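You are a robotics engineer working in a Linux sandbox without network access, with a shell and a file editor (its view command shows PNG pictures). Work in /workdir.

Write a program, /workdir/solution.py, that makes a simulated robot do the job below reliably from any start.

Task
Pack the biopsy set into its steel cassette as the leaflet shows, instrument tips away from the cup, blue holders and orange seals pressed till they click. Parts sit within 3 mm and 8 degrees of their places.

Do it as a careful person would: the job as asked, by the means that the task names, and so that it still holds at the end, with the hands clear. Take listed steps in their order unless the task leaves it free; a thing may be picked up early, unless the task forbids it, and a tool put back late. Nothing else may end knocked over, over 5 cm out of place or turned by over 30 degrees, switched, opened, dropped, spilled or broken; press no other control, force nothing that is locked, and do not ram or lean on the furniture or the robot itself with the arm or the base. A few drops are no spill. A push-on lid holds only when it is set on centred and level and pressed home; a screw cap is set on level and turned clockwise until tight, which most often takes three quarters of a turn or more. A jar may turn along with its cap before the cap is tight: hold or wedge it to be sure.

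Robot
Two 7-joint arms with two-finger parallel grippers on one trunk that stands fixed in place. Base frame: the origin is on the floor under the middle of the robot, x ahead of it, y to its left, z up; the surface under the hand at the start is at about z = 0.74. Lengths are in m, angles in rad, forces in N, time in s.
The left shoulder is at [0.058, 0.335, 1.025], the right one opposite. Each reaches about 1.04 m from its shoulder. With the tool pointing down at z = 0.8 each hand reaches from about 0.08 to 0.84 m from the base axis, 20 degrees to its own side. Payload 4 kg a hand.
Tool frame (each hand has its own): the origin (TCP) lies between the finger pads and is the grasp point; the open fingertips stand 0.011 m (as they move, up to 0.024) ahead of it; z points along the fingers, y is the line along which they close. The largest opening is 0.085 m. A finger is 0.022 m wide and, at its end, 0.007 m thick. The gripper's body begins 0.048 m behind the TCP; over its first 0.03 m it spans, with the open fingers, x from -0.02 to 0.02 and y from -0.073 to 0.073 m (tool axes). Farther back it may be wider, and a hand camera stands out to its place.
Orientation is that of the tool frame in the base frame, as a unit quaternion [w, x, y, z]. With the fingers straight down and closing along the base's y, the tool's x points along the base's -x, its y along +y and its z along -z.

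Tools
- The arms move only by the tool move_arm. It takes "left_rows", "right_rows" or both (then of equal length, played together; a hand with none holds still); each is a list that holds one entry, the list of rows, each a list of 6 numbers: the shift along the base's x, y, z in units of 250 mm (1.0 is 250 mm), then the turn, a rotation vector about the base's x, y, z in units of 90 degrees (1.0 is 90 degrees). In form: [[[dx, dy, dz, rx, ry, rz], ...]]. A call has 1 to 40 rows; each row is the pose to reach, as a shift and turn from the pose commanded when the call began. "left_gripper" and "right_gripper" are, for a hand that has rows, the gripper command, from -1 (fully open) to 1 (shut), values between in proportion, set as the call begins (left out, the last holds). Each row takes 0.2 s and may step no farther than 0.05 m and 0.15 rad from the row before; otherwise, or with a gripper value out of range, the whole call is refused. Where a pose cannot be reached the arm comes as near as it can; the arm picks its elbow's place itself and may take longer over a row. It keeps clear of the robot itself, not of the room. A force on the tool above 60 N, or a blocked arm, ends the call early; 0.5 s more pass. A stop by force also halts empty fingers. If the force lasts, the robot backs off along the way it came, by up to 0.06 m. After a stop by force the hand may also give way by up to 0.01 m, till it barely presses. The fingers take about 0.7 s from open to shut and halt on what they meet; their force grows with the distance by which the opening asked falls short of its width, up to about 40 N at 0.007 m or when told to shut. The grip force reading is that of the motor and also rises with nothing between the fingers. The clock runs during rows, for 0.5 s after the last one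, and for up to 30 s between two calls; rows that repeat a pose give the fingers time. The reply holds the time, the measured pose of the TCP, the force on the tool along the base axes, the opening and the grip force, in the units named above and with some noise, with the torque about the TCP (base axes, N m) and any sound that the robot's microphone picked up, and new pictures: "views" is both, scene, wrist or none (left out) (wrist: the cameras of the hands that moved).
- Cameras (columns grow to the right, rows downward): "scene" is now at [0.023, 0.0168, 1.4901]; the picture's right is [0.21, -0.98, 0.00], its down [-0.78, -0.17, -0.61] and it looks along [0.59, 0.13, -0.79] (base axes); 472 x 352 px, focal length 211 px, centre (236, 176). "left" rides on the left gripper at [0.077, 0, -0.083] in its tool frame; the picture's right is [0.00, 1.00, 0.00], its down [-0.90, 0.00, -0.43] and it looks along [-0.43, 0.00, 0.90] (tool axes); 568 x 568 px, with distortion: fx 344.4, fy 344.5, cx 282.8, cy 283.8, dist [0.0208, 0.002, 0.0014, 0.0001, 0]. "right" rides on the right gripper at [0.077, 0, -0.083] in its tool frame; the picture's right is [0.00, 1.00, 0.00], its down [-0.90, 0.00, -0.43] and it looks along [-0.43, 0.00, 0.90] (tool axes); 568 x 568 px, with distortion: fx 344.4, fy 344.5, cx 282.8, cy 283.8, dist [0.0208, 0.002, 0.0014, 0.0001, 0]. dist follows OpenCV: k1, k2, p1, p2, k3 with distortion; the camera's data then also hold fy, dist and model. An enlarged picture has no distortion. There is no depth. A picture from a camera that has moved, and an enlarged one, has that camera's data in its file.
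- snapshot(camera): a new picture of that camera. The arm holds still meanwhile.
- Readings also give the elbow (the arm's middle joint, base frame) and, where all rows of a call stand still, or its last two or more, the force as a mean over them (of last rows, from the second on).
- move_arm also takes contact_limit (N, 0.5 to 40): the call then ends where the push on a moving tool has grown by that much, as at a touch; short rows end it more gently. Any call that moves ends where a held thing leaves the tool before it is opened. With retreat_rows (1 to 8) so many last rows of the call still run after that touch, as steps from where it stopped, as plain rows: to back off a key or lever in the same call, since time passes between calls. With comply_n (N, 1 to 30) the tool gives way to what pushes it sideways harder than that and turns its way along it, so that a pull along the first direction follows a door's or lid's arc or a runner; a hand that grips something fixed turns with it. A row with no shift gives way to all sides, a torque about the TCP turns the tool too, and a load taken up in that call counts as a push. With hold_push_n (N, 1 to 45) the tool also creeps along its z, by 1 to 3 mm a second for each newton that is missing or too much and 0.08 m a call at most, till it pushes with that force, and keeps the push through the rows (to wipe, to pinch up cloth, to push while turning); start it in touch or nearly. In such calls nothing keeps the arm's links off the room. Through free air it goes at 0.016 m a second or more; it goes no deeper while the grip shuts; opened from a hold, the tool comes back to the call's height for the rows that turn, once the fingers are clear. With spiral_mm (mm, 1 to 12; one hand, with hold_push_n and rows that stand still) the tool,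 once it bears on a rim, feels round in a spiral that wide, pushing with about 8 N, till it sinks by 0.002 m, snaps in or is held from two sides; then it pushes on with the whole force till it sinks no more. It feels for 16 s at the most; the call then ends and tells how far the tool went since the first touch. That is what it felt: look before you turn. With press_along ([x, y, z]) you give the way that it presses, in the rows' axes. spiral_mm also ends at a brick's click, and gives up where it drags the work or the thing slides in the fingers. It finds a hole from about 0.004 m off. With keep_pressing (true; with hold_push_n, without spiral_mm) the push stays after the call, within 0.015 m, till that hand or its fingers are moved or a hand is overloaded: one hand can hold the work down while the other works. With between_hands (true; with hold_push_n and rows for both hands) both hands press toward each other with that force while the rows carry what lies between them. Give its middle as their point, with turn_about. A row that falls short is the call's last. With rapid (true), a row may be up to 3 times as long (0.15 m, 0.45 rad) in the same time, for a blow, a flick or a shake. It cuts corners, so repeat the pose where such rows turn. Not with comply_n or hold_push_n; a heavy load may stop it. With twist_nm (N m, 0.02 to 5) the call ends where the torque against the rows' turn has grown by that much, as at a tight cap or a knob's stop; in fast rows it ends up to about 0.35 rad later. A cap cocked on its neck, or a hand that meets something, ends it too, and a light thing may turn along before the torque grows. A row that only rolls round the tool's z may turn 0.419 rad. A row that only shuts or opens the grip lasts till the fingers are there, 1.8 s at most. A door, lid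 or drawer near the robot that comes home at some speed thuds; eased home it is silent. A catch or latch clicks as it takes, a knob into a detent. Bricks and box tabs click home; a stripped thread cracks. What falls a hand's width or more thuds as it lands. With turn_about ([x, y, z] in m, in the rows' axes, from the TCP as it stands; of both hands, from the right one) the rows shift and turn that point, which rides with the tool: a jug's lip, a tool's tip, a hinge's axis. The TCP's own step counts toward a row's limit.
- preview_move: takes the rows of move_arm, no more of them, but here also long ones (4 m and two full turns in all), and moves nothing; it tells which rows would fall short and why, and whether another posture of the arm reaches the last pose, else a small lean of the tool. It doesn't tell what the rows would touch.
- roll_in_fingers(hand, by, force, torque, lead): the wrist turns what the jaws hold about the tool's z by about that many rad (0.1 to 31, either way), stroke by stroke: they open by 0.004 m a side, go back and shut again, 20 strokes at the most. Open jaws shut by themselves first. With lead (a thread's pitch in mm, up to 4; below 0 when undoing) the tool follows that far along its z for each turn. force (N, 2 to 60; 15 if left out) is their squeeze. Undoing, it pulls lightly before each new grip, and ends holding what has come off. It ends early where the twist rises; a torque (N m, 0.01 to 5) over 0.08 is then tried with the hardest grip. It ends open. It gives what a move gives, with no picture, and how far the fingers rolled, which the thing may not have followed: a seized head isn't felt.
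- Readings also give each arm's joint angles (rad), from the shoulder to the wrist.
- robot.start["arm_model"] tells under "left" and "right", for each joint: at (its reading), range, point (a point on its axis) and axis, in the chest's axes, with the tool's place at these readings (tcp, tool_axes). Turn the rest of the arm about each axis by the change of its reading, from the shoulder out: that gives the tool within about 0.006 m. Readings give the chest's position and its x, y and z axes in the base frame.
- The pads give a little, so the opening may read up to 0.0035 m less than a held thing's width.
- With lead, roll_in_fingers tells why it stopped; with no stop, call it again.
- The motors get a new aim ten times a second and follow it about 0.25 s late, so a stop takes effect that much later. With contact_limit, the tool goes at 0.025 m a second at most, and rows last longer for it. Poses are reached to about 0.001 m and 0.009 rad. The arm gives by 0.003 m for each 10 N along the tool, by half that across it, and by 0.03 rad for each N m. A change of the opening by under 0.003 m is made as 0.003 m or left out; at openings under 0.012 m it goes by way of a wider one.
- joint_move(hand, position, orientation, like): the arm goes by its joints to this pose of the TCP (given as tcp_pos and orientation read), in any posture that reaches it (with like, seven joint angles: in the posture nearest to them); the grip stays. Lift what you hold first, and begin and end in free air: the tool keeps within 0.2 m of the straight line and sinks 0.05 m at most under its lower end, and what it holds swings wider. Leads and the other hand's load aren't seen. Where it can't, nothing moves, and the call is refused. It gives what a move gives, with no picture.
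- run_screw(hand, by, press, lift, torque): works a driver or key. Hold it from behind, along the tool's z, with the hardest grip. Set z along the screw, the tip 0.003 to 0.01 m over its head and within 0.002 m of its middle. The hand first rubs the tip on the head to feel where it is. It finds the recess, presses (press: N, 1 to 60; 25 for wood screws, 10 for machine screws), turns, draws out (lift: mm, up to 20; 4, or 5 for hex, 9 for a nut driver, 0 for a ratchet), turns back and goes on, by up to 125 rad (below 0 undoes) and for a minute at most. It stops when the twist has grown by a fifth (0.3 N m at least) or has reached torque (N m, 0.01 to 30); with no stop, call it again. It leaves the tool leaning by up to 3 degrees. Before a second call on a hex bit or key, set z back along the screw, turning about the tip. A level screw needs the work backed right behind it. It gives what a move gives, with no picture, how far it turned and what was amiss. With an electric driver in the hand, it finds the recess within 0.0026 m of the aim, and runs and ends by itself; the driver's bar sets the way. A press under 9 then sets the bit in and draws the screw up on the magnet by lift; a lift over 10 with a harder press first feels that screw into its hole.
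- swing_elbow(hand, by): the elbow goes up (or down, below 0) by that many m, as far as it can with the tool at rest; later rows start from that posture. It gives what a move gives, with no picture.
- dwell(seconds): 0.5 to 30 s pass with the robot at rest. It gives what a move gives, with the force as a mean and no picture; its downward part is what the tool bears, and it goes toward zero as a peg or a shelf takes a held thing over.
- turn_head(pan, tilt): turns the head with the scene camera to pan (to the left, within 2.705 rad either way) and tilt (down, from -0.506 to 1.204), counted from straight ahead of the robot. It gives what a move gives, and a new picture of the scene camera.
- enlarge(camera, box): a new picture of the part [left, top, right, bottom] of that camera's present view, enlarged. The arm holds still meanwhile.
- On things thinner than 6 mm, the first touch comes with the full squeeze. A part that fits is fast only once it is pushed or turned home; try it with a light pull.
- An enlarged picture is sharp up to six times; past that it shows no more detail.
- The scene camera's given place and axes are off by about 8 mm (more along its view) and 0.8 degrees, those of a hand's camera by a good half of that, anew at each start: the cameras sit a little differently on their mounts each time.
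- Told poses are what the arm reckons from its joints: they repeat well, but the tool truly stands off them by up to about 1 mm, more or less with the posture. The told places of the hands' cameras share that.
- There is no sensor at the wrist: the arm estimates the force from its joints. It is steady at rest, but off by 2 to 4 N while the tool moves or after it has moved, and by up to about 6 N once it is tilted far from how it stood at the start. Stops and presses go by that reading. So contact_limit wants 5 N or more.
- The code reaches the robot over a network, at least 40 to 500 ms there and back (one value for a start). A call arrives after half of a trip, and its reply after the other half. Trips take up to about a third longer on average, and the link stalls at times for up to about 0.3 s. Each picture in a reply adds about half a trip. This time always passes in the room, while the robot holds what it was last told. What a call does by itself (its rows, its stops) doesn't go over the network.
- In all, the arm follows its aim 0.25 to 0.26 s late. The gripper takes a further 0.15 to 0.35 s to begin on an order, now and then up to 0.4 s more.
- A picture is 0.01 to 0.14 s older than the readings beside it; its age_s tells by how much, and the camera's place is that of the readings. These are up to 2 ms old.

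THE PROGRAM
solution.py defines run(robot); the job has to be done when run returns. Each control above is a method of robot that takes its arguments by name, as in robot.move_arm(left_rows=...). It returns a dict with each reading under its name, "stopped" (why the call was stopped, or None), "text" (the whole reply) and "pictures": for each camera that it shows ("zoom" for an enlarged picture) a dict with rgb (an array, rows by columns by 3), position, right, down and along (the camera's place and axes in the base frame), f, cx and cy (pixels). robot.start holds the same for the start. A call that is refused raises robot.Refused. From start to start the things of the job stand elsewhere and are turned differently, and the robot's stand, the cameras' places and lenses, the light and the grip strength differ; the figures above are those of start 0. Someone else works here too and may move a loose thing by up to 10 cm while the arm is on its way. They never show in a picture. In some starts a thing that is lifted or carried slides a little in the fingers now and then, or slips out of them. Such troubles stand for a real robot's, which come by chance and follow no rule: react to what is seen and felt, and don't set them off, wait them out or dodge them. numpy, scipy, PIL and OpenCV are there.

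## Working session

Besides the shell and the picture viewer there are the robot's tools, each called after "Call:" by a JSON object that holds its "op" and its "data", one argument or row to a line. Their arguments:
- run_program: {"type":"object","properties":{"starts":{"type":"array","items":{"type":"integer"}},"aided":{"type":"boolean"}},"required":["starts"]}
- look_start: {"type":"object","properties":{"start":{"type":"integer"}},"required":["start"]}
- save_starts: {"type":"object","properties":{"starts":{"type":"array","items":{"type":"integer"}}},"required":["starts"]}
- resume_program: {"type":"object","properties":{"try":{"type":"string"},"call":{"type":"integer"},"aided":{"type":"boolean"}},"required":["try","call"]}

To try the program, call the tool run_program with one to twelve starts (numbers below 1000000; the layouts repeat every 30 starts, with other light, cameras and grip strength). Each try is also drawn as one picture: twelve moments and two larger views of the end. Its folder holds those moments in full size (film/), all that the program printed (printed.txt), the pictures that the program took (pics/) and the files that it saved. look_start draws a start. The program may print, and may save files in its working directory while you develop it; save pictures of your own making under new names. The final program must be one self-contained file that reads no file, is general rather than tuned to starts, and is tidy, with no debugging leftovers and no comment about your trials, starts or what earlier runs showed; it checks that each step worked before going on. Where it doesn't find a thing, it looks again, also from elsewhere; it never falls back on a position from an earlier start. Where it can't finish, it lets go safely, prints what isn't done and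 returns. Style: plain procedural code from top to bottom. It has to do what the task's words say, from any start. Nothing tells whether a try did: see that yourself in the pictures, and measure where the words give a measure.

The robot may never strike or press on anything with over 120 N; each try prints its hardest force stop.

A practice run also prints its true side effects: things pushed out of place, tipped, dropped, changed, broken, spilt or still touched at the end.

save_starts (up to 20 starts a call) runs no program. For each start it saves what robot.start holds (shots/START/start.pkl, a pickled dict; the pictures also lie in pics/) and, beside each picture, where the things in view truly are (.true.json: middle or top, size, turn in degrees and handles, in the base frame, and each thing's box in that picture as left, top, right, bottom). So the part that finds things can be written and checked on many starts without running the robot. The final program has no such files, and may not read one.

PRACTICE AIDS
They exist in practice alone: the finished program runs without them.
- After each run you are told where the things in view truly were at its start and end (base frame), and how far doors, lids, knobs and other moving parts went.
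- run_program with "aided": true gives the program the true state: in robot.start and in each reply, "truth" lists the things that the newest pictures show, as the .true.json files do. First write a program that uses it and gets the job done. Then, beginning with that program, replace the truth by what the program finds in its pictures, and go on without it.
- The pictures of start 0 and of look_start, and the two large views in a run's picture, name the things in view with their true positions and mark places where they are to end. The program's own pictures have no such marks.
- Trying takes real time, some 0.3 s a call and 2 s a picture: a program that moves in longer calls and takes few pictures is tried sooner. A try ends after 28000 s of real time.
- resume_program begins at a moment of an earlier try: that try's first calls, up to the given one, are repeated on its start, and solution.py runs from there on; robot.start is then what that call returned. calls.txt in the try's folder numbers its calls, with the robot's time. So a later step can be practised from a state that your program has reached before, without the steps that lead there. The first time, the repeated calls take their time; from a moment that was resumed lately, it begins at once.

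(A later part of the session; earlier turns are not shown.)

View /workdir/m.png

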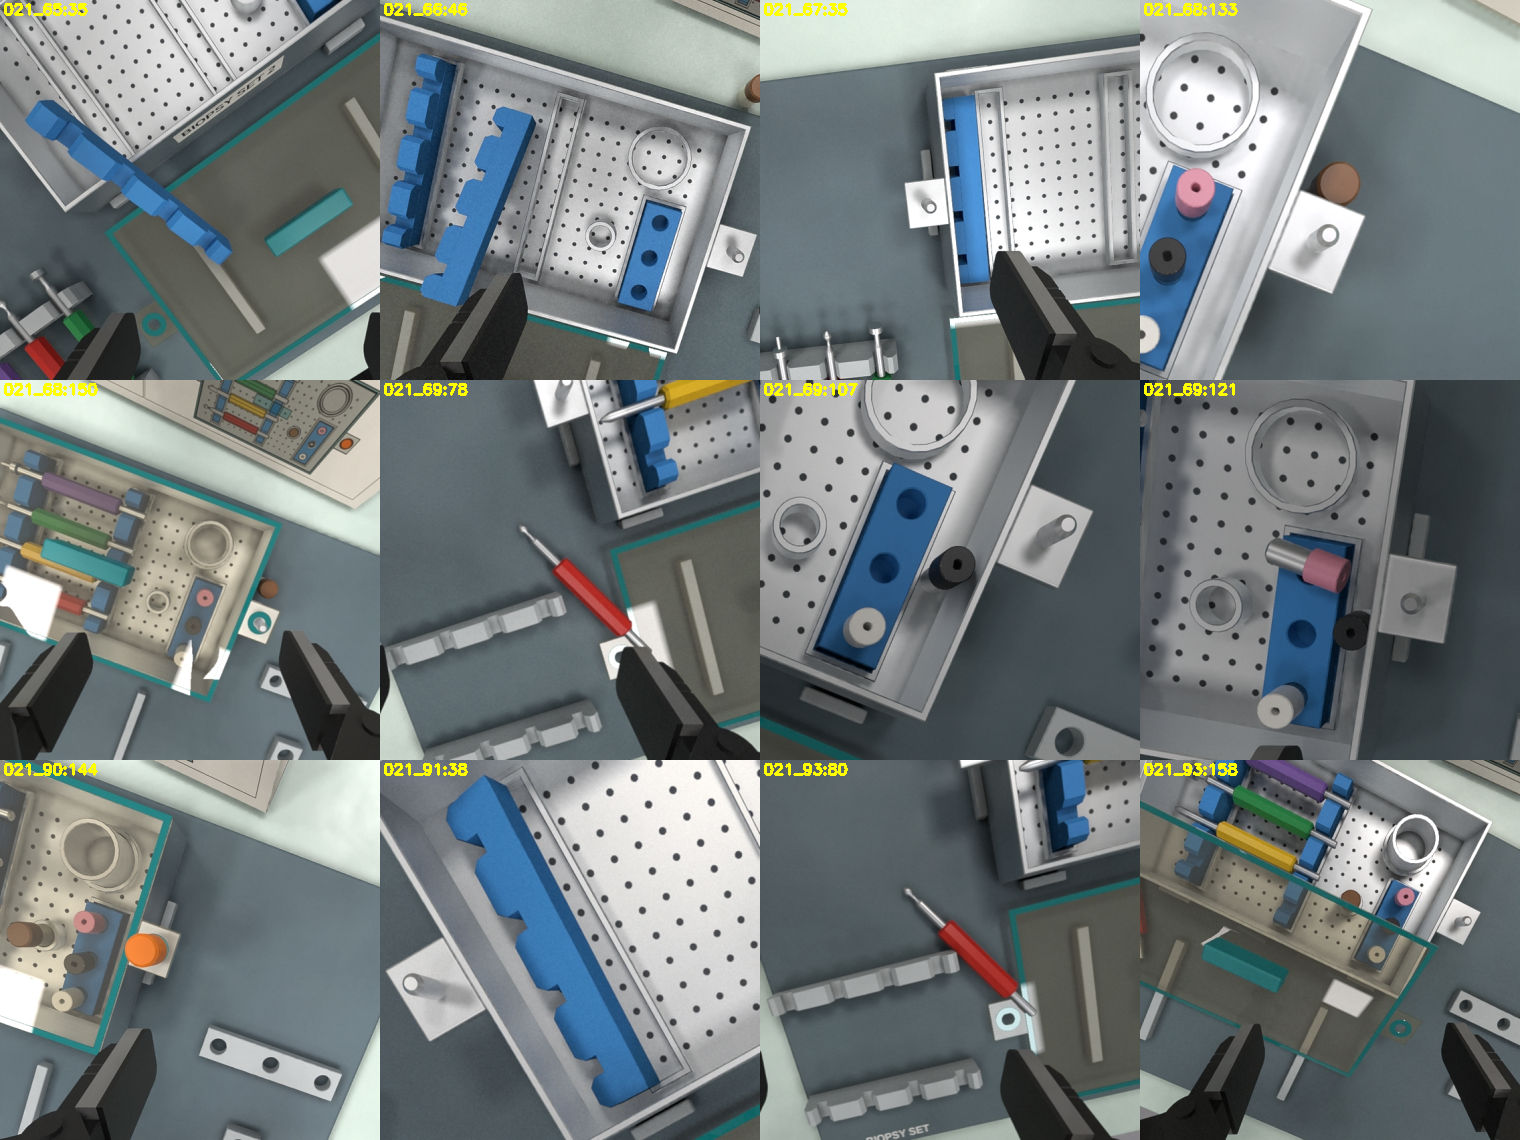

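```bash
cd /workdir && wc -l src/*.py && cat src/a_base.py src/b_shapes.py
```

```text
   95 src/a_base.py
  139 src/b_shapes.py
  258 src/c_arm.py
  206 src/d_cam.py
  254 src/e_see.py
  135 src/f_find.py
  184 src/g_plan.py
  122 src/h_hand.py
  165 src/i_pack.py
   36 src/t_capture.py
   89 src/t_drop.py
   65 src/z_run.py
 1748 total
"""Packs the biopsy set into its cassette in the order of the leaflet.

Poses are 4 x 4 matrices in the base frame and lengths are in m; shapes are written in mm.
"""
import itertools
import pickle, time  #D

import cv2
import numpy as np
from scipy.optimize import least_squares
from scipy.spatial import ConvexHull, cKDTree
from scipy.spatial.transform import Rotation

MM = 0.001
X, Y, Z = np.eye(3)
HANDS = ("left", "right")
SIDE = {"left": 1, "right": -1}

state = {}


class Trouble(Exception):
    """A step did not work out and has to be tried afresh."""


def note(*words):  #D
    with open("log.txt", "a") as f:  #D
        print("%6.1f" % state.get("reply", {}).get("time", 0), "%5.0f" % time.process_time(), *words, file=f)  #D
def brief(pose):  #D
    return "%s %s" % (np.round(pose[:3, 3] / MM, 1).tolist(), np.round(np.degrees(rotvec(pose)), 1).tolist())  #D
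TRUE = {"white bush": "white guide bush", "black bush": "black guide bush", "pink bush": "pink guide bush", "cup": "small steel cup", "vial": "steam indicator vial", "seal": "tamper seal", "block": "silicone guide block", "bar": "notched silicone bar", "lid": "cassette lid", "purple gauge": "depth gauge", "red probe": "ball probe", "green tamper": "tissue tamper", "yellow obturator": "blunt obturator"}  #D
def versus(name, pose):  #D
    c = SHAPES[name]["corners"]  #D
    centre = apply(pose, (c.max(0) + c.min(0)) / 2)  #D
    ts = [t for t in state.get("truth") or [] if t["name"] == TRUE[name]]  #D
    if not ts: return ""  #D
    t = min(ts, key=lambda t: length(centre - t["centre"]))  #D
    return "TRUE est-true %s yaw %s tilt %s (est %.1f)" % (np.round((centre - t["centre"]) / MM, 1).tolist(), t["yaw"], t["tilt"], angle_between(pose[:3, 2], Z))  #D
# ---------------------------------------------------------------- geometry

def shift(x=0.0, y=0.0, z=0.0):
    pose = np.eye(4)
    pose[:3, 3] = x, y, z
    return pose


def spin(vector):
    pose = np.eye(4)
    pose[:3, :3] = cv2.Rodrigues(np.asarray(vector, float))[0]
    return pose


def turn(axis, degrees):
    return spin(axis * np.radians(degrees))


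def rotvec(pose):
    return Rotation.from_matrix(pose[:3, :3]).as_rotvec()


def inverse(pose):
    return np.linalg.inv(pose)


def apply(pose, points):
    return points @ pose[:3, :3].T + pose[:3, 3]


def placed_at(pose, point):
    pose = pose.copy()
    pose[:3, 3] = point
    return pose


def length(vectors):
    return np.linalg.norm(vectors, axis=-1)


def unit(vectors):
    return vectors / np.maximum(length(vectors), 1e-12)[..., None]


def heading(vector):
    return np.degrees(np.arctan2(vector[1], vector[0]))


def angle_between(a, b):
    return np.degrees(np.arccos(np.clip(unit(a) @ unit(b), -1, 1)))


def nudge(step):
    """The small motion made of three shifts and a rotation vector."""
    return shift(*step[:3]) @ spin(step[3:6])


# ---------------------------------------------------------------- shapes: unions of convex solids

def solid(corners):
    """A convex solid: corners, face planes and points along the edges (place, direction, two normals)."""
    corners = np.array(corners, float) * MM
    hull = ConvexHull(corners)
    spacing = np.clip(np.ptp(corners, axis=0).max() / 45, 1.2 * MM, 6 * MM)
    edges = []
    for facet, neighbours in enumerate(hull.neighbors):
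        for k, neighbour in enumerate(neighbours):
            n1, n2 = hull.equations[[facet, neighbour], :3]
            if neighbour > facet and n1 @ n2 < 0.9999:
                a, b = corners[np.delete(hull.simplices[facet], k)]
                count = round(length(b - a) / spacing)
                edges += [(a + (b - a) * (i + 0.5) / count, unit(b - a), n1, n2) for i in range(count)]
    return {"corners": corners, "planes": np.unique(hull.equations.round(6), axis=0), "edges": np.array(edges)}


def box(x, y, z):
    return solid(list(itertools.product(x, y, z)))


def slab(x, y, half_x, half_y, z):
    return box((x - half_x, x + half_x), (y - half_y, y + half_y), z)


def drum(*rings, x=0, y=0):
    """A solid of revolution through rings of (radius, height)."""
    sides = 16 if rings[0][0] < 6 else 32
    angles = np.arange(sides) * 2 * np.pi / sides
    return solid([(x + r * np.cos(a), y + r * np.sin(a), z) for r, z in rings for a in angles])


def disc(radius, z, x=0, y=0):
    """The rim of a hole in a face."""
    return drum((radius, z - 0.04), (radius, z + 0.04), x=x, y=y)


def shape(*solids, colour=None):
    """Joins solids, the first of which bears the colour, and drops the edges along their joints."""
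    kept = []
    for piece in solids:
        edges = piece["edges"]
        for neighbour in solids:
            for normal in (2, 3):
                probe = np.c_[edges[:, 0] + 0.2 * MM * edges[:, normal], np.ones(len(edges))]
                buried = (probe @ neighbour["planes"].T).max(axis=1) < 0.01 * MM
                edges = edges[~buried | (np.ptp(piece["corners"][:, 2]) < 0.1 * MM)]
        kept.append(edges)
    corners = np.vstack([piece["corners"] for piece in solids])
    return {"solids": solids, "edges": np.vstack(kept), "corners": corners, "colour": colour,
            "middle": solids[0]["corners"].mean(axis=0), "size": np.ptp(corners, axis=0).max()}


def tooth(left, right):
    profile = (left, 14), (right, 14), (right, 20), (right - 3, 23), (left + 3, 23), (left, 20)
    return solid([(x, y, z) for x, z in profile for y in (-6, 6)])


def bush(colour):
    return shape(drum((6.5, 16), (6.5, 29)), drum((5, 0), (5, 16)), disc(1.6, 29), colour=colour)


def instrument(colour, *tip):
    return shape(drum((6, -32.5), (7.05, -31), (7.05, 31), (6, 32.5)), drum((3, -54), (3, 54)), *tip, colour=colour)


BLUE = (50, 100, 148)
SHAPES = {
    "block": shape(slab(0, 0, 36, 12, (0, 15)), *[disc(5.4, 15, x) for x in (-25, 0, 25)], colour=BLUE),
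    "bar": shape(slab(0, 0, 62, 6, (0, 14)),
                 *[tooth(max(x - 11.3, -62), min(x + 11.3, 62)) for x in range(-60, 61, 30)], colour=BLUE),
    "red probe": instrument((150, 35, 35), drum((1.3, 54), (1.3, 64)), drum((2.4, 64), (2.4, 69))),
    "yellow obturator": instrument((190, 150, 30), drum((3, 54), (3, 61), (1.2, 69))),
    "green tamper": instrument((35, 115, 55), drum((1.7, 54), (1.7, 65)), drum((4.5, 65), (4.5, 69))),
    "purple gauge": instrument((105, 70, 140), drum((5, 54.5), (5, 59.5)), drum((1.2, 59.5), (1.2, 69))),
    "white bush": bush((210, 206, 200)),
    "black bush": bush((36, 36, 36)),
    "pink bush": bush((158, 104, 120)),
    "vial": shape(drum((8, 21.5), (8, 32)), drum((7, 0), (7, 21.5)), colour=(95, 67, 48)),
    "cup": shape(drum((18, 0), (18, 28)), disc(15, 28), colour=(130, 130, 130)),
    "seal": shape(drum((9, 0), (9, 15.5), (7.5, 17)), disc(3.7, 0), colour=(160, 85, 36)),
    "lid": shape(slab(0, 0, 30, 7, (3, 21)), slab(0, 0, 118, 73, (0, 3)), slab(0, 0, 114, 69, (2.96, 3.04)),
                 *[disc(r, 3, x) for r in (4.2, 8.5) for x in (-130, 130)], colour=(50, 103, 105)),
    "floor": shape(slab(0, 0, 73, 118, (-4, 0)), slab(0, 78, 65.5, 9.2, (0, 4)), slab(0, -6, 65.5, 9.2, (0, 4)),
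                   slab(-24, -86, 39.5, 15.4, (0, 4)), drum((21.3, 0), (21.3, 5.3), x=42, y=-74),
                   drum((10, 0), (10, 9.3), x=-20, y=-50)),
    "walls": shape(*[piece for s in (-1, 1) for piece in (
        slab(71.5 * s, 0, 1.5, 118, (0, 35.5)), slab(0, 116.5 * s, 70, 1.5, (0, 35.5)),
        slab(0, 130 * s, 14, 12, (27, 33)), drum((3.3, 33), (3.3, 46), (2.1, 49.3), y=130 * s))]),
    "board": shape(slab(0, 0, 170, 290, (0, 8)), slab(25, -225, 11, 51, (8, 18)), slab(-47, -226, 13, 13, (8, 18)),
                   slab(-116.5, 221, 6, 65, (8, 31)), slab(-32, 221, 6, 65, (8, 31)),
                   *[piece for s in (-1, 1) for piece in (
                       slab(-83, 68 * s, 48, 4, (8, 16)), slab(80, 122 * s, 25, 3, (8, 16)),
                       slab(3, 88 * s, 3, 14, (8, 16)), slab(157, 88 * s, 3, 14, (8, 16)))]),
    "leaflet": shape(solid([(x, y, z) for x, z in ((0, 0), (193, 0), (134, 265)) for y in (-210, 210)])),
    "table": shape(slab(0, 0, 900, 1200, (-50, 0)), slab(680, 0, 300, 1200, (0, 150))),
    "finger": shape(box((-11, 11), (0, 7.5), (-38, 0)),
                    solid([(x, y, z) for x in (-11, 11) for y, z in ((7, -2), (13.5, -7), (14.5, -40), (7, -40))]),
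                    solid([(x * w, y, z) for x in (-1, 1) for w, y, z in (
                        (14, 7, -38), (14, 16, -38), (14, 33, -46), (20, 48, -100), (20, 7, -100))])),
    "palm": shape(slab(0, 0, 20, 42, (-92, -48)), drum((43, -380), (43, -92)), slab(-43, 0, 13, 22, (-125, -78)),
                  slab(81, 0, 19, 24, (-118, -79)), slab(60, 0, 22, 48, (-182, -120))),
}
INSTRUMENTS = ("purple gauge", "green tamper", "yellow obturator", "red probe")
KIND = {"block": "block", "bar": "bar", **{name: "instrument" for name in INSTRUMENTS},
        "white bush": "bush", "black bush": "bush", "pink bush": "bush",
        "vial": "vial", "cup": "cup", "lid": "lid", "seal": "seal"}

# The share of its edges that two views of a kind of part usually show.
USUAL_FIT = {"block": 0.78, "bar": 0.75, "instrument": 0.58, "bush": 0.74, "vial": 0.6, "cup": 0.56, "lid": 0.63, "seal": 0.77}

# The ways a kind of part can rest, the right way up first, and the turn after which each looks the same.
UPRIGHT, LYING, ON_SIDE, INVERTED = np.eye(4), turn(Y, 90), turn(X, 90), turn(X, 180)
RESTS = {"block": [(UPRIGHT, 180), (ON_SIDE, 360), (INVERTED, 180)],
         "bar": [(UPRIGHT, 180), (ON_SIDE, 360)],
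         "instrument": [(LYING, 360)],
         "bush": [(UPRIGHT, 1), (turn(Y, 86), 360), (INVERTED, 1)],
         "vial": [(UPRIGHT, 1), (turn(Y, 87), 360), (INVERTED, 1)],
         "cup": [(UPRIGHT, 1), (LYING, 360), (INVERTED, 1)],
         "seal": [(UPRIGHT, 1), (LYING, 360), (INVERTED, 1)],
         "lid": [(UPRIGHT, 180)]}


def seat(x, y, z, orientation=UPRIGHT):
    return shift(x * MM, y * MM, z * MM) @ orientation


# The leaflet's steps: the part, its place in the cassette and how deep it goes in (mm).
TIP_LEFT = turn(Z, 90) @ LYING
STEPS = [("block", seat(-24, -86, 0), 4), ("bar", seat(0, 78, 0), 4), ("bar", seat(0, -6, 0), 4),
         *[(name, seat(x, 36, 17, TIP_LEFT), 9) for name, x in zip(INSTRUMENTS, (45, 15, -15, -45))],
         ("white bush", seat(-49, -86, 4), 11), ("black bush", seat(-24, -86, 4), 11), ("pink bush", seat(1, -86, 4), 11),
         ("vial", seat(-20, -50, 0), 9.3), ("cup", seat(42, -74, 0), 5.3), ("lid", seat(0, 0, 35.5, turn(Z, 90)), 14),
         ("seal", seat(0, 130, 38.5), 11), ("seal", seat(0, -130, 38.5), 11)]
CLICKING = ("block", "bar", "seal")
PUSH_FITS = (*CLICKING, "white bush", "black bush", "pink bush")
```

```bash
cd /workdir && cat src/c_arm.py src/d_cam.py
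```

```text
# ---------------------------------------------------------------- the arms

UPPER_ARM, FOREARM, WRIST = 0.421, 0.3145, 0.3095
JOINT_SIGNS = {"left": np.array([-1, 1, 1, 1, 1, 1, 1]), "right": np.array([1, 1, -1, 1, -1, 1, -1])}
DOWN = turn(X, 180)


def shoulder(hand):
    return np.array([0.06, 0.335 * SIDE[hand], 1.025])


def other(hand):
    return "left" if hand == "right" else "right"


def nearer_hand(point):
    return "left" if point[1] > 0 else "right"


def tool_from_joints(hand, joints):
    a = joints * JOINT_SIGNS[hand]
    pose = shift(*shoulder(hand))
    for i, link in enumerate((UPPER_ARM, FOREARM, WRIST)):
        pose = pose @ spin(Z * a[2 * i]) @ spin(Y * a[2 * i + 1]) @ shift(z=link)
    return pose @ spin(Z * (a[6] + np.pi))


def postures(hand, tools):
    """Elbow-up joint angles for many tool poses, and how strained each is (inf: out of reach)."""
    span = tools[:, :3, 3] - WRIST * tools[:, :3, 2] - shoulder(hand)
    distance = length(span)
    bend = np.arccos(np.clip((distance ** 2 - UPPER_ARM ** 2 - FOREARM ** 2) / (2 * UPPER_ARM * FOREARM), -1, 1))
    clear_of_trunk = span[:, 0] > 0.14 + 0.55 * np.clip(-span[:, 1] * SIDE[hand] - 0.4, 0, 0.3)
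    joints, least = np.zeros((len(tools), 7)), np.full(len(tools), np.inf)
    for swivel in (0 * bend, 0 * bend + 0.6, 0 * bend - 0.6):
        ahead, aside = FOREARM * np.sin(bend) * np.cos(swivel), FOREARM * np.sin(bend) * np.sin(swivel)
        out = np.sqrt(np.maximum(length(span[:, :2]) ** 2 - aside ** 2, 1e-6))
        pan = np.arctan2(span[:, 1], span[:, 0]) - np.arctan2(aside, out)
        pitch = np.arctan2(out, span[:, 2]) - np.arctan2(ahead, UPPER_ARM + FOREARM * np.cos(bend))
        forearm = Rotation.from_euler("ZYZ", np.c_[pan, pitch, swivel]) * Rotation.from_rotvec(np.outer(bend, Y))
        m = (forearm.inv().as_matrix() @ tools[:, :3, :3] * [-1, -1, 1]).transpose(1, 2, 0)
        twist, flex, roll = np.arctan2(m[1, 2], m[0, 2]), np.arccos(np.clip(m[2, 2], -1, 1)), np.arctan2(m[2, 1], -m[2, 0])
        excess = np.maximum(np.c_[0.8 - bend, flex - 1.7, 0.5 - flex, abs(twist) - 1.5, abs(roll) - 2.2], 0)
        cost = excess @ [4, 3, 6, 1.5, 2] + 0.4 * abs(swivel) + 0.05 * abs(roll)
        better = (cost < least) & (distance > 0.29) & (distance < 0.72) & clear_of_trunk
        better &= (np.abs(np.c_[flex, twist, roll, pan]) < [1.95, 2.6, 2.8, 1.9]).all(axis=1)
        joints[better], least[better] = np.c_[pan, pitch, swivel, bend, twist, flex, roll][better], cost[better]
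    return joints * JOINT_SIGNS[hand], least


def strain(hand, tool):
    return postures(hand, tool[None])[1][0]


def within_reach(hand, tool):
    """Draws a pose in toward the shoulder where it would stretch the arm straight."""
    span = tool[:3, 3] - WRIST * tool[:3, 2] - shoulder(hand)
    excess = length(span[:2]) - np.sqrt(max(0.722 ** 2 - span[2] ** 2, 0))
    return shift(*-max(excess, 0) * unit(span[:2])) @ tool


def tool_pose(hand):
    w, x, y, z = state["reply"][hand + "_orientation"]
    return shift(*state["reply"][hand + "_tcp_pos"]) @ spin(Rotation.from_quat([x, y, z, w]).as_rotvec())


def opening(hand):
    return state["reply"][hand + "_gripper_width"]


def force(hand):
    return np.array(state["reply"][hand + "_ft_force"])


def held_pose(hand):
    return tool_pose(hand) @ state["held"][hand]["pose"]


def check_grips():
    """Notices a part that has left the fingers, and notes the ground below as the place to look for it."""
    for hand, held in list(state["held"].items()):
        if opening(hand) < held["width"] - 6 * MM:
            pose = stood(held["name"], RESTS[KIND[held["name"]]][0][0], middle_of(held["name"], held_pose(hand)))
            del state["held"][hand]
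            if not state["held"]:
                state["loose"].append({"name": held["name"], "pose": pose, "quality": 1, "leeway": 0.1})
                note("LOST", held["name"])  #D
                raise Trouble("it slipped out of the fingers")


def take_reply(hand, reply, target):
    """Keeps the readings and the commanded pose; tells whether the call ran to its end."""
    state["reply"] = reply
    sounds = " ".join(line for line in reply["text"].splitlines() if line.startswith("heard"))
    state["clicks"] += sounds.count("snap") + sounds.count("click") - sounds.count("pop")
    complete = not reply["stopped"] and "out of reach" not in reply["text"]
    state["aim"][hand] = target if complete else tool_pose(hand)
    extra = [l[:230] for l in reply["text"].splitlines() if not l.startswith(("time", "left_", "right_", "chest", "head ", "left joints", "right joints"))]  #D
    note("    ", hand[0], brief(tool_pose(hand) @ DOWN), "err", np.round((tool_pose(hand) - target)[:3, 3] / MM, 1).tolist(), "F", force(hand).tolist(), "w", opening(hand), reply[hand + "_grasp_force"], *extra)  #D
    check_grips()
    return complete


def move(hand, *targets, width=None, step=0.04, rest=0, **options):
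    """Moves in straight lines through the targets; the fingers set off for the width at once."""
    path = [state["aim"][hand]]
    for target in targets or path[:1]:
        last = path[-1]
        way, swing = (target - last)[:3, 3], rotvec(target @ inverse(last))
        count = int(max(length(way) / step, length(swing) / 0.13)) + 1
        path += [placed_at(spin(swing * share) @ last, last[:3, 3] + way * share) for share in np.arange(1, count + 1) / count]
    path += path[-1:] * rest
    if width is not None:
        options[hand + "_gripper"] = float(np.clip(1 - 2 * width / 0.085, -1, 1))
    while len(path) > 1:
        rows = []
        for pose in path[1:41]:
            rows.append([*(pose - path[0])[:3, 3] / 0.25, *rotvec(pose @ inverse(path[0])) / (np.pi / 2)])
            if length(rows[-1][3:]) > 1.5:
                break
        path = path[len(rows):]
        options[hand + "_rows"] = [np.array(rows).tolist()]
        if not take_reply(hand, state["robot"].move_arm(**options), path[0]):
            return False
    return True


def swing_to(hand, target):
    """Goes to a pose in free air by the joints."""
    x, y, z, w = Rotation.from_matrix(target[:3, :3]).as_quat().tolist()
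    reply = state["robot"].joint_move(hand=hand, position=target[:3, 3].tolist(), orientation=[w, x, y, z],
                                      like=postures(hand, target[None])[0][0].tolist())
    return take_reply(hand, reply, target)


def outward(hand, point, lean, roll=0, sideways=0):
    """A tool orientation that leans away from the shoulder, with the camera on the far side."""
    return turn(Z, heading(point - shoulder(hand))) @ turn(Y, -lean) @ turn(X, sideways) @ turn(Z, roll) @ DOWN


# ---------------------------------------------------------------- keeping clear of things

def fingertip(width):
    """How far ahead of the TCP the fingertips stand."""
    return np.interp(width, [0, 0.036, 0.06, 0.085], [0.024, 0.023, 0.019, 0.0108])


def fingers(tool, width):
    return [("finger", tool @ turn(Z, angle) @ shift(0, width / 2, fingertip(width))) for angle in (0, 180)]


def skin(name, spacing):
    """Points spread over the surface of a shape."""
    points = [SHAPES[name]["corners"], SHAPES[name]["edges"][::2, 0]]
    for piece in SHAPES[name]["solids"]:
        ranges = [np.arange(values.min() + spacing / 2, values.max(), spacing) for values in piece["corners"].T]
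        grid = np.stack(np.meshgrid(*ranges), axis=-1).reshape(-1, 3)
        heights = grid @ piece["planes"][:, :3].T + piece["planes"][:, 3]
        height, normal = heights.max(axis=1), piece["planes"][heights.argmax(axis=1), :3]
        points.append((grid - height[:, None] * normal)[(height < 0) & (height > -spacing)])
    return np.vstack(points)


FINGER_SKIN, PALM_SKIN = skin("finger", 7 * MM), skin("palm", 14 * MM)


def gripper_points(width):
    return np.vstack([PALM_SKIN] + [apply(pose, FINGER_SKIN) for _, pose in fingers(np.eye(4), width)])


def fixtures():
    frames = {"table": "board", "board": "board", "floor": "cassette", "walls": "cassette", "leaflet": "leaflet"}
    return [(name, state[frame]) for name, frame in frames.items() if frame in state]


def packed_things():
    return [(name, state["cassette"] @ pose) for name, pose in state["packed"]]


def surroundings(but=None):
    return fixtures() + packed_things() + [(part["name"], part["pose"]) for part in state["loose"] if part is not but]


def obstacles(things):
    """The things' solids, each drawn down to the ground: bounding boxes and planes."""
    bounds, planes = [], []
    for name, pose in things:
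        for piece in SHAPES[name]["solids"]:
            corners, normals = apply(pose, piece["corners"]), piece["planes"][:, :3] @ pose[:3, :3].T
            normals[:, 2] = np.maximum(normals[:, 2], 0)
            normals = np.vstack([unit(normals[length(normals) > 0.05]), Z])
            bounds.append([[*corners.min(axis=0)[:2], 0], corners.max(axis=0)])
            planes.append((normals.T, (corners @ normals.T).max(axis=0)))
    return np.array(bounds).reshape(-1, 2, 3) + [[-15 * MM], [15 * MM]], planes


def gaps(points, solids):
    """How far the points stay from each solid near them; below zero they are inside."""
    bounds, planes = solids
    result = [15 * MM]
    for i in np.flatnonzero(((bounds[:, 0] < points.max(axis=0)) & (bounds[:, 1] > points.min(axis=0))).all(axis=1)):
        near = points[points[:, 2] < bounds[i, 1, 2]]
        near = near[((near > bounds[i, 0]) & (near < bounds[i, 1])).all(axis=1)]
        if len(near):
            result.append((near @ planes[i][0] - planes[i][1]).max(axis=1).min())
    return np.array(result)


def safe_way(hand, target, width):
    """Waypoints to a pose that turn the tool as its joints would and pass over or in front of things."""
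    start, begin, end = state["aim"][hand], np.array(state["reply"][hand + "_joint angles"]), postures(hand, target[None])[0][0]
    count = int(max(length((target - start)[:3, 3]) / 0.03, np.abs(end - begin).max() / 0.15,
                    length(rotvec(target @ inverse(start))) / 0.11)) + 2
    errors = [rotvec(pose @ inverse(tool_from_joints(hand, joints))) for pose, joints in ((start, begin), (target, end))]
    way = np.array([placed_at(spin(errors[0] * (1 - s) + errors[1] * s) @ tool_from_joints(hand, begin * (1 - s) + end * s),
                              (start * (1 - s) + target * s)[:3, 3]) for s in np.linspace(0, 1, count)])
    body, idle = gripper_points(max(width, opening(hand))), other(hand)
    if hand in state["held"]:
        held = state["held"][hand]
        body = np.vstack([body, apply(held["pose"], SHAPES[held["name"]]["edges"][:, 0])])
    things = surroundings() + [("palm", tool_pose(idle)), *fingers(tool_pose(idle), opening(idle))]
    solids = obstacles(things + ([(state["held"][idle]["name"], held_pose(idle))] if idle in state["held"] else []))
    for rise, back in sorted(itertools.product(np.arange(0, 0.33, 0.015), (0, 0.06, 0.12, 0.2)), key=sum):
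        raised = way.copy()
        raised[:, 2, 3] = np.maximum(way[:, 2, 3], way[:, 2, 3].min() + rise)
        detour = raised.copy()
        detour[:, 0, 3] = np.minimum(way[:, 0, 3], way[:, 0, 3].max() - back)
        path = [within_reach(hand, pose) for pose in (raised[0], *detour, raised[-1])]
        if all(gaps(apply((a + b) / 2, body), solids).min() > 7 * MM and gaps(apply(b, body), solids).min() > 7 * MM
               for a, b in zip(path[:1] + path, path)):
            way = [b for a, b in zip([start] + path, path) if not np.allclose(a, b, atol=1e-5)]
            pauses = [[b] * 2 * int(b[2, 3] > a[2, 3] + 5 * MM) for a, b in ((start, path[0]), (target, path[-1]))]
            return pauses[0] + way + pauses[1] + [target]
    raise Trouble("no clear way")


def travel(hand, target, width=None):
    """Brings a hand through free air to a pose."""
    way = safe_way(hand, target, width or 0)
    if not move(hand, *way, width=width):
        if state["reply"]["stopped"]:
            raise Trouble("stopped on the way")
        note("    short of the way, going by joints")  #D
        above = shift(z=0.07) @ target
        if not (move(hand, shift(z=0.07) @ tool_pose(hand)) and swing_to(hand, above) and move(hand, target)):
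            raise Trouble("out of reach")


def park(hand):
    spot = np.array([0.36, 0.52 * SIDE[hand], 1.03])
    if length(tool_pose(hand)[:3, 3] - spot) > 0.02:
        travel(hand, placed_at(outward(hand, spot, -5), spot))


def is_clear(hand, tool):
    return gaps(apply(tool, gripper_points(opening(hand))), obstacles(surroundings())).min() > 12 * MM


# ---------------------------------------------------------------- the hand cameras

TABLE_HEIGHT, FLOOR_HEIGHT = 0.74, 0.012
HOLE_PITCH, HOLE_ROWS, ROWS_UNDER_RIBS = 11 * MM, np.array([5, 9]), (0, 8)


def told_camera(picture):
    axes = np.array([picture["right"], picture["down"], picture["along"]]).T
    return shift(*picture["position"]) @ spin(Rotation.from_matrix(axes).as_rotvec())


def project(view, points):
    local = apply(inverse(view["camera"]), points)
    return view["centre"] + view["f"] * local[..., :2] / np.maximum(local[..., 2:], 1e-3)


def cast(view, pixels, height):
    """Where the rays through these pixels meet a level plane."""
    pixels = np.atleast_2d(pixels)
    rays = np.c_[(pixels - view["centre"]) / view["f"], np.ones(len(pixels))] @ view["camera"][:3, :3].T
    eye = view["camera"][:3, 3]
    return eye + rays * (height - eye[2]) / np.minimum(rays[:, 2:], -0.05)


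def rectify(view, image, plane, half, pixel):
    """The picture as it falls on the x-y plane of a pose; that origin is the middle pixel."""
    count = np.round(np.multiply(half, [1, 1]) / pixel).astype(int)
    cells = np.array([[pixel, 0, -count[0] * pixel], [0, pixel, -count[1] * pixel], [0, 0, 0], [0, 0, 1]])
    lens = np.array([[view["f"], 0, view["centre"][0]], [0, view["f"], view["centre"][1]], [0, 0, 1]])
    excess = pixel / pixel_size(view, plane[:3, 3])
    if excess > 1.3:
        image = cv2.GaussianBlur(image, (0, 0), 0.4 * excess)
    return cv2.warpPerspective(image, lens @ (inverse(view["camera"]) @ plane)[:3] @ cells, tuple(2 * count + 1),
                               flags=cv2.INTER_LINEAR | cv2.WARP_INVERSE_MAP, borderMode=cv2.BORDER_REPLICATE)


def pixel_size(view, point):
    return length(point - view["camera"][:3, 3]) / view["f"]


def photo(hand, point, half):
    """Lets the arm come to rest and takes an enlarged picture that reaches `half` to each side of a point."""
    state["reply"] = state["robot"].dwell(seconds=0.7)
    lens = state["lens"][hand]
    size = len(lens["rgb"])
    whole = {"camera": tool_pose(hand) @ state["mount"][hand] @ state["skew"][hand],
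             "f": lens["f"], "centre": np.array([lens["cx"], lens["cy"]])}
    reach = np.clip(half * lens["f"] / apply(inverse(whole["camera"]), point)[2], size / 12, size / 2 - 4)
    middle = np.clip(project(whole, point), reach + 1, size - reach - 1)
    box = np.round([*middle - reach, *middle + reach]).astype(int).tolist()
    reply = state["robot"].enlarge(camera=hand, box=box)
    state["truth"] = reply.get("truth")  #D
    picture = reply["pictures"]["zoom"]
    told = told_camera(picture)
    view = {"rgb": picture["rgb"] * state["balance"][hand], "told": told, "camera": told @ state["skew"][hand],
            "f": picture["f"], "centre": np.array([picture["cx"], picture["cy"]]),
            "tool": tool_pose(hand), "width": opening(hand)}
    state["shots"] = state.get("shots", 0) + 1  #D
    view["n"] = state["shots"]  #D
    pickle.dump({**view, "hand": hand, "rgb": picture["rgb"], "balance": state["balance"][hand], "time": state["reply"]["time"], "state": {k: state[k] for k in state if k not in ("robot", "reply", "lens")}}, open("v%03d.pkl" % view["n"], "wb"))  #D
    note("    photo", view["n"], hand)  #D
    return view


def camera_at(hand, orientation, eye):
    """The tool pose that brings the hand's camera to a point."""
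    return placed_at(orientation, eye - apply(orientation, state["mount"][hand][:3, 3]))


def look_from(hand, eye):
    """Brings the camera to a point, looking down as squarely as reach and room allow."""
    park(other(hand))
    options = []
    for lean, back in itertools.product(range(-17, 49, 5), (-0.08, -0.04, 0, 0.04, 0.08, 0.14)):
        tool = camera_at(hand, outward(hand, eye, lean), eye - back * X)
        options.append((strain(hand, tool) + abs(lean - 18) / 25 + 25 * abs(back), len(options), tool))
    for cost, _, tool in sorted(options):
        if cost < np.inf and is_clear(hand, tool):
            return travel(hand, tool, width=0.085)
    raise Trouble("out of sight")


def floor_holes(view, floor, half):
    """Small round dark spots in the plane of the cassette's floor, as points of that plane."""
    pixel = 0.35 * MM
    grey = cv2.GaussianBlur(rectify(view, view["rgb"].mean(axis=2), floor, half, pixel), (0, 0), 0.8)
    ground = cv2.morphologyEx(grey, cv2.MORPH_CLOSE, cv2.getStructuringElement(cv2.MORPH_ELLIPSE, (15, 15)))
    dark = 1 - grey / (ground + 1)
    _, _, stats, centres = cv2.connectedComponentsWithStats((dark > 0.25).astype(np.uint8))
    wide, high, area = stats[:, 2:].T
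    good = (area > 30) & (area < 130) & (np.abs(wide - high) <= 2) & (area > 0.62 * wide * high)
    return np.c_[(centres[good] - np.array(grey.shape[::-1]) // 2) * pixel, np.zeros(good.sum())]


def grid_points(spots):
    """The spots that have two neighbours at the pitch of the grid and none nearer."""
    if len(spots) < 12:
        return spots[:0]
    distances = cKDTree(spots).query(spots, 3)[0][:, 1:]
    return spots[(np.abs(distances / HOLE_PITCH - 1) < 0.08).all(axis=1)]


def match_holes(view, floor):
    """Pairs the holes in a picture with the grid: their places on the floor and their pixels."""
    spots = grid_points(floor_holes(view, floor, (0.085, 0.125)))
    if len(spots) < 12:
        return None
    cells = spots[:, :2] / HOLE_PITCH
    seed = cells[np.argmin(length(cells - np.median(cells, axis=0)))]
    lattice = cells - seed + np.round(seed)
    for reach in (2.5, 4, 6, 9, 25):
        fits = (length(cells - seed) < reach) & (length(lattice - np.round(lattice)) < 0.25)
        if fits.sum() >= 12:
            warp = cv2.findHomography(cells[fits], np.round(lattice[fits]))[0]
            lattice = lattice if warp is None else cv2.perspectiveTransform(cells[None], warp)[0]
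    index, fits = np.round(lattice), length(lattice - np.round(lattice)) < 0.1
    best, best_score = None, 10
    for slip in itertools.product(range(-2, 3), repeat=2):
        holes = np.c_[(index - slip) * HOLE_PITCH, np.zeros(len(index))]
        kept = fits & (np.abs(index - slip) <= HOLE_ROWS).all(axis=1) & ~np.isin((index - slip)[:, 1], ROWS_UNDER_RIBS)
        kept &= ~hidden(apply(floor, holes), view["camera"][:3, 3], [("walls", floor)])
        score = kept.sum() - 2 * length(seed - np.round(seed) + slip)
        if score > best_score:
            best, best_score = (holes[kept], project(view, apply(floor, spots[kept]))), score
    return best


def find_cassette(hand):
    """Looks for the perforated floor from several places and returns its rough pose."""
    for x, y in ((0.6, 0.02), (0.6, 0.25), (0.6, -0.15), (0.42, 0.05)):
        look_from(hand, np.array([x, y, 1.12]))
        level = shift(x + 0.05, y, TABLE_HEIGHT + FLOOR_HEIGHT)
        spots = grid_points(floor_holes(photo(hand, level[:3, 3], 0.24), level, 0.26))
        if len(spots) > 60:
            spots = spots[length(spots - np.median(spots, axis=0)) < 0.14]
            links = spots[cKDTree(spots).query(spots, 2)[1][:, 1]] - spots
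            level = level @ spin(Z * np.angle(((links[:, 0] + 1j * links[:, 1]) ** 4).sum()) / 4)
            local = apply(inverse(placed_at(level, 0)), spots)
            return level @ shift(*np.percentile(local, [3, 97], axis=0).mean(axis=0))
    raise Trouble("the cassette is not to be seen")


def calibrate(hand):
    """Finds how the camera sits on its hand, and the cassette's pose, from views of the floor's holes."""
    floor, sights, guess = state["cassette"], [], np.zeros(10)
    spread = np.array([5 * MM] * 3 + [0.01] * 3 + [0.02, 0.02, 5 * MM, 0.1])

    def floor_for(x):
        return floor @ shift(*x[6:9]) @ spin(Z * x[9])

    def misfit(x):
        errors = [(project({**view, "camera": view["told"] @ nudge(x)}, apply(floor_for(x), holes)) - pixels).ravel()
                  * pixel_size(view, floor[:3, 3]) / MM / np.sqrt(len(holes)) for view, holes, pixels in sights]
        return np.concatenate(errors + [0.1 * x / spread])

    for lean, roll, sideways, distance in ((25, 0, 0, 0.33), (22, 80, 0, 0.27), (12, 130, 0, 0.3),
                                           (32, 0, 22, 0.25), (32, 0, -22, 0.27), (18, -85, 0, 0.26)):
        for extra in (0, 6, 12, 18):
            orientation = outward(hand, floor[:3, 3], lean + extra, roll, sideways)
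            sight = apply(orientation @ placed_at(state["mount"][hand], 0), unit(np.array([0, -0.12, 1])))
            tool = camera_at(hand, orientation, floor[:3, 3] - distance * sight)
            if strain(hand, tool) < 2.5:
                break
        else:
            continue
        travel(hand, tool)
        view = photo(hand, floor[:3, 3], 0.125)
        match = match_holes(view, floor_for(guess))
        if match is not None:
            sights.append((view, *match))
            guess = least_squares(misfit, guess, loss="soft_l1", f_scale=0.02, x_scale=spread).x
            state["skew"][hand] = nudge(guess)
            note("calib", len(match[0]), np.round(guess / MM, 1).tolist(), "rms", np.round(np.sqrt((misfit(guess)[:-10] ** 2).sum() / len(sights)), 3))  #D
    if len(sights) < 4:
        raise Trouble("too few views of the cassette's floor")
    state["cassette"] = floor_for(guess)
    view = {**sights[0][0], "camera": sights[0][0]["told"] @ state["skew"][hand]}
    steel = np.median(rectify(view, view["rgb"], state["cassette"], (0.05, 0.09), MM).reshape(-1, 3), axis=0)
    state["balance"][hand] = state["balance"][hand] * steel.mean() / steel
    note("cassette", brief(state["cassette"]), "steel", steel, "skew", brief(state["skew"][hand]))  #D


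def sight_cassette(view):
    """Corrects the cassette's pose by the holes that a near view shows."""
    floor = state["cassette"]
    spots = floor_holes(view, floor, (0.064, 0.108))
    slip = np.angle(np.exp(2j * np.pi * spots / HOLE_PITCH).sum(axis=0)) / (2 * np.pi) * HOLE_PITCH
    holes = np.round((spots - slip) / HOLE_PITCH) * HOLE_PITCH
    near = length(spots - slip - holes) < 2.5 * MM
    holes, pixels = holes[near], project(view, apply(floor, spots[near]))

    def floor_for(x):
        return floor @ shift(*x[:3] * MM) @ turn(Z, x[3])

    def errors(x):
        return (apply(inverse(floor_for(x)), cast(view, pixels, floor_for(x)[2, 3])) - holes)[:, :2] / MM

    if len(holes) >= 8:
        x = least_squares(lambda x: np.r_[errors(x).ravel(), x * [0.02, 0.02, 0.5, 0.15]], [*slip / MM, 0],
                          loss="cauchy", f_scale=0.2).x
        agreeing = np.sum(length(errors(x)) < 0.35)
        note("    cassette", len(holes), agreeing, np.round(x, 2).tolist())  #D
        if agreeing >= max(8, len(holes) / 2):
            state["cassette"] = floor_for(x)
```

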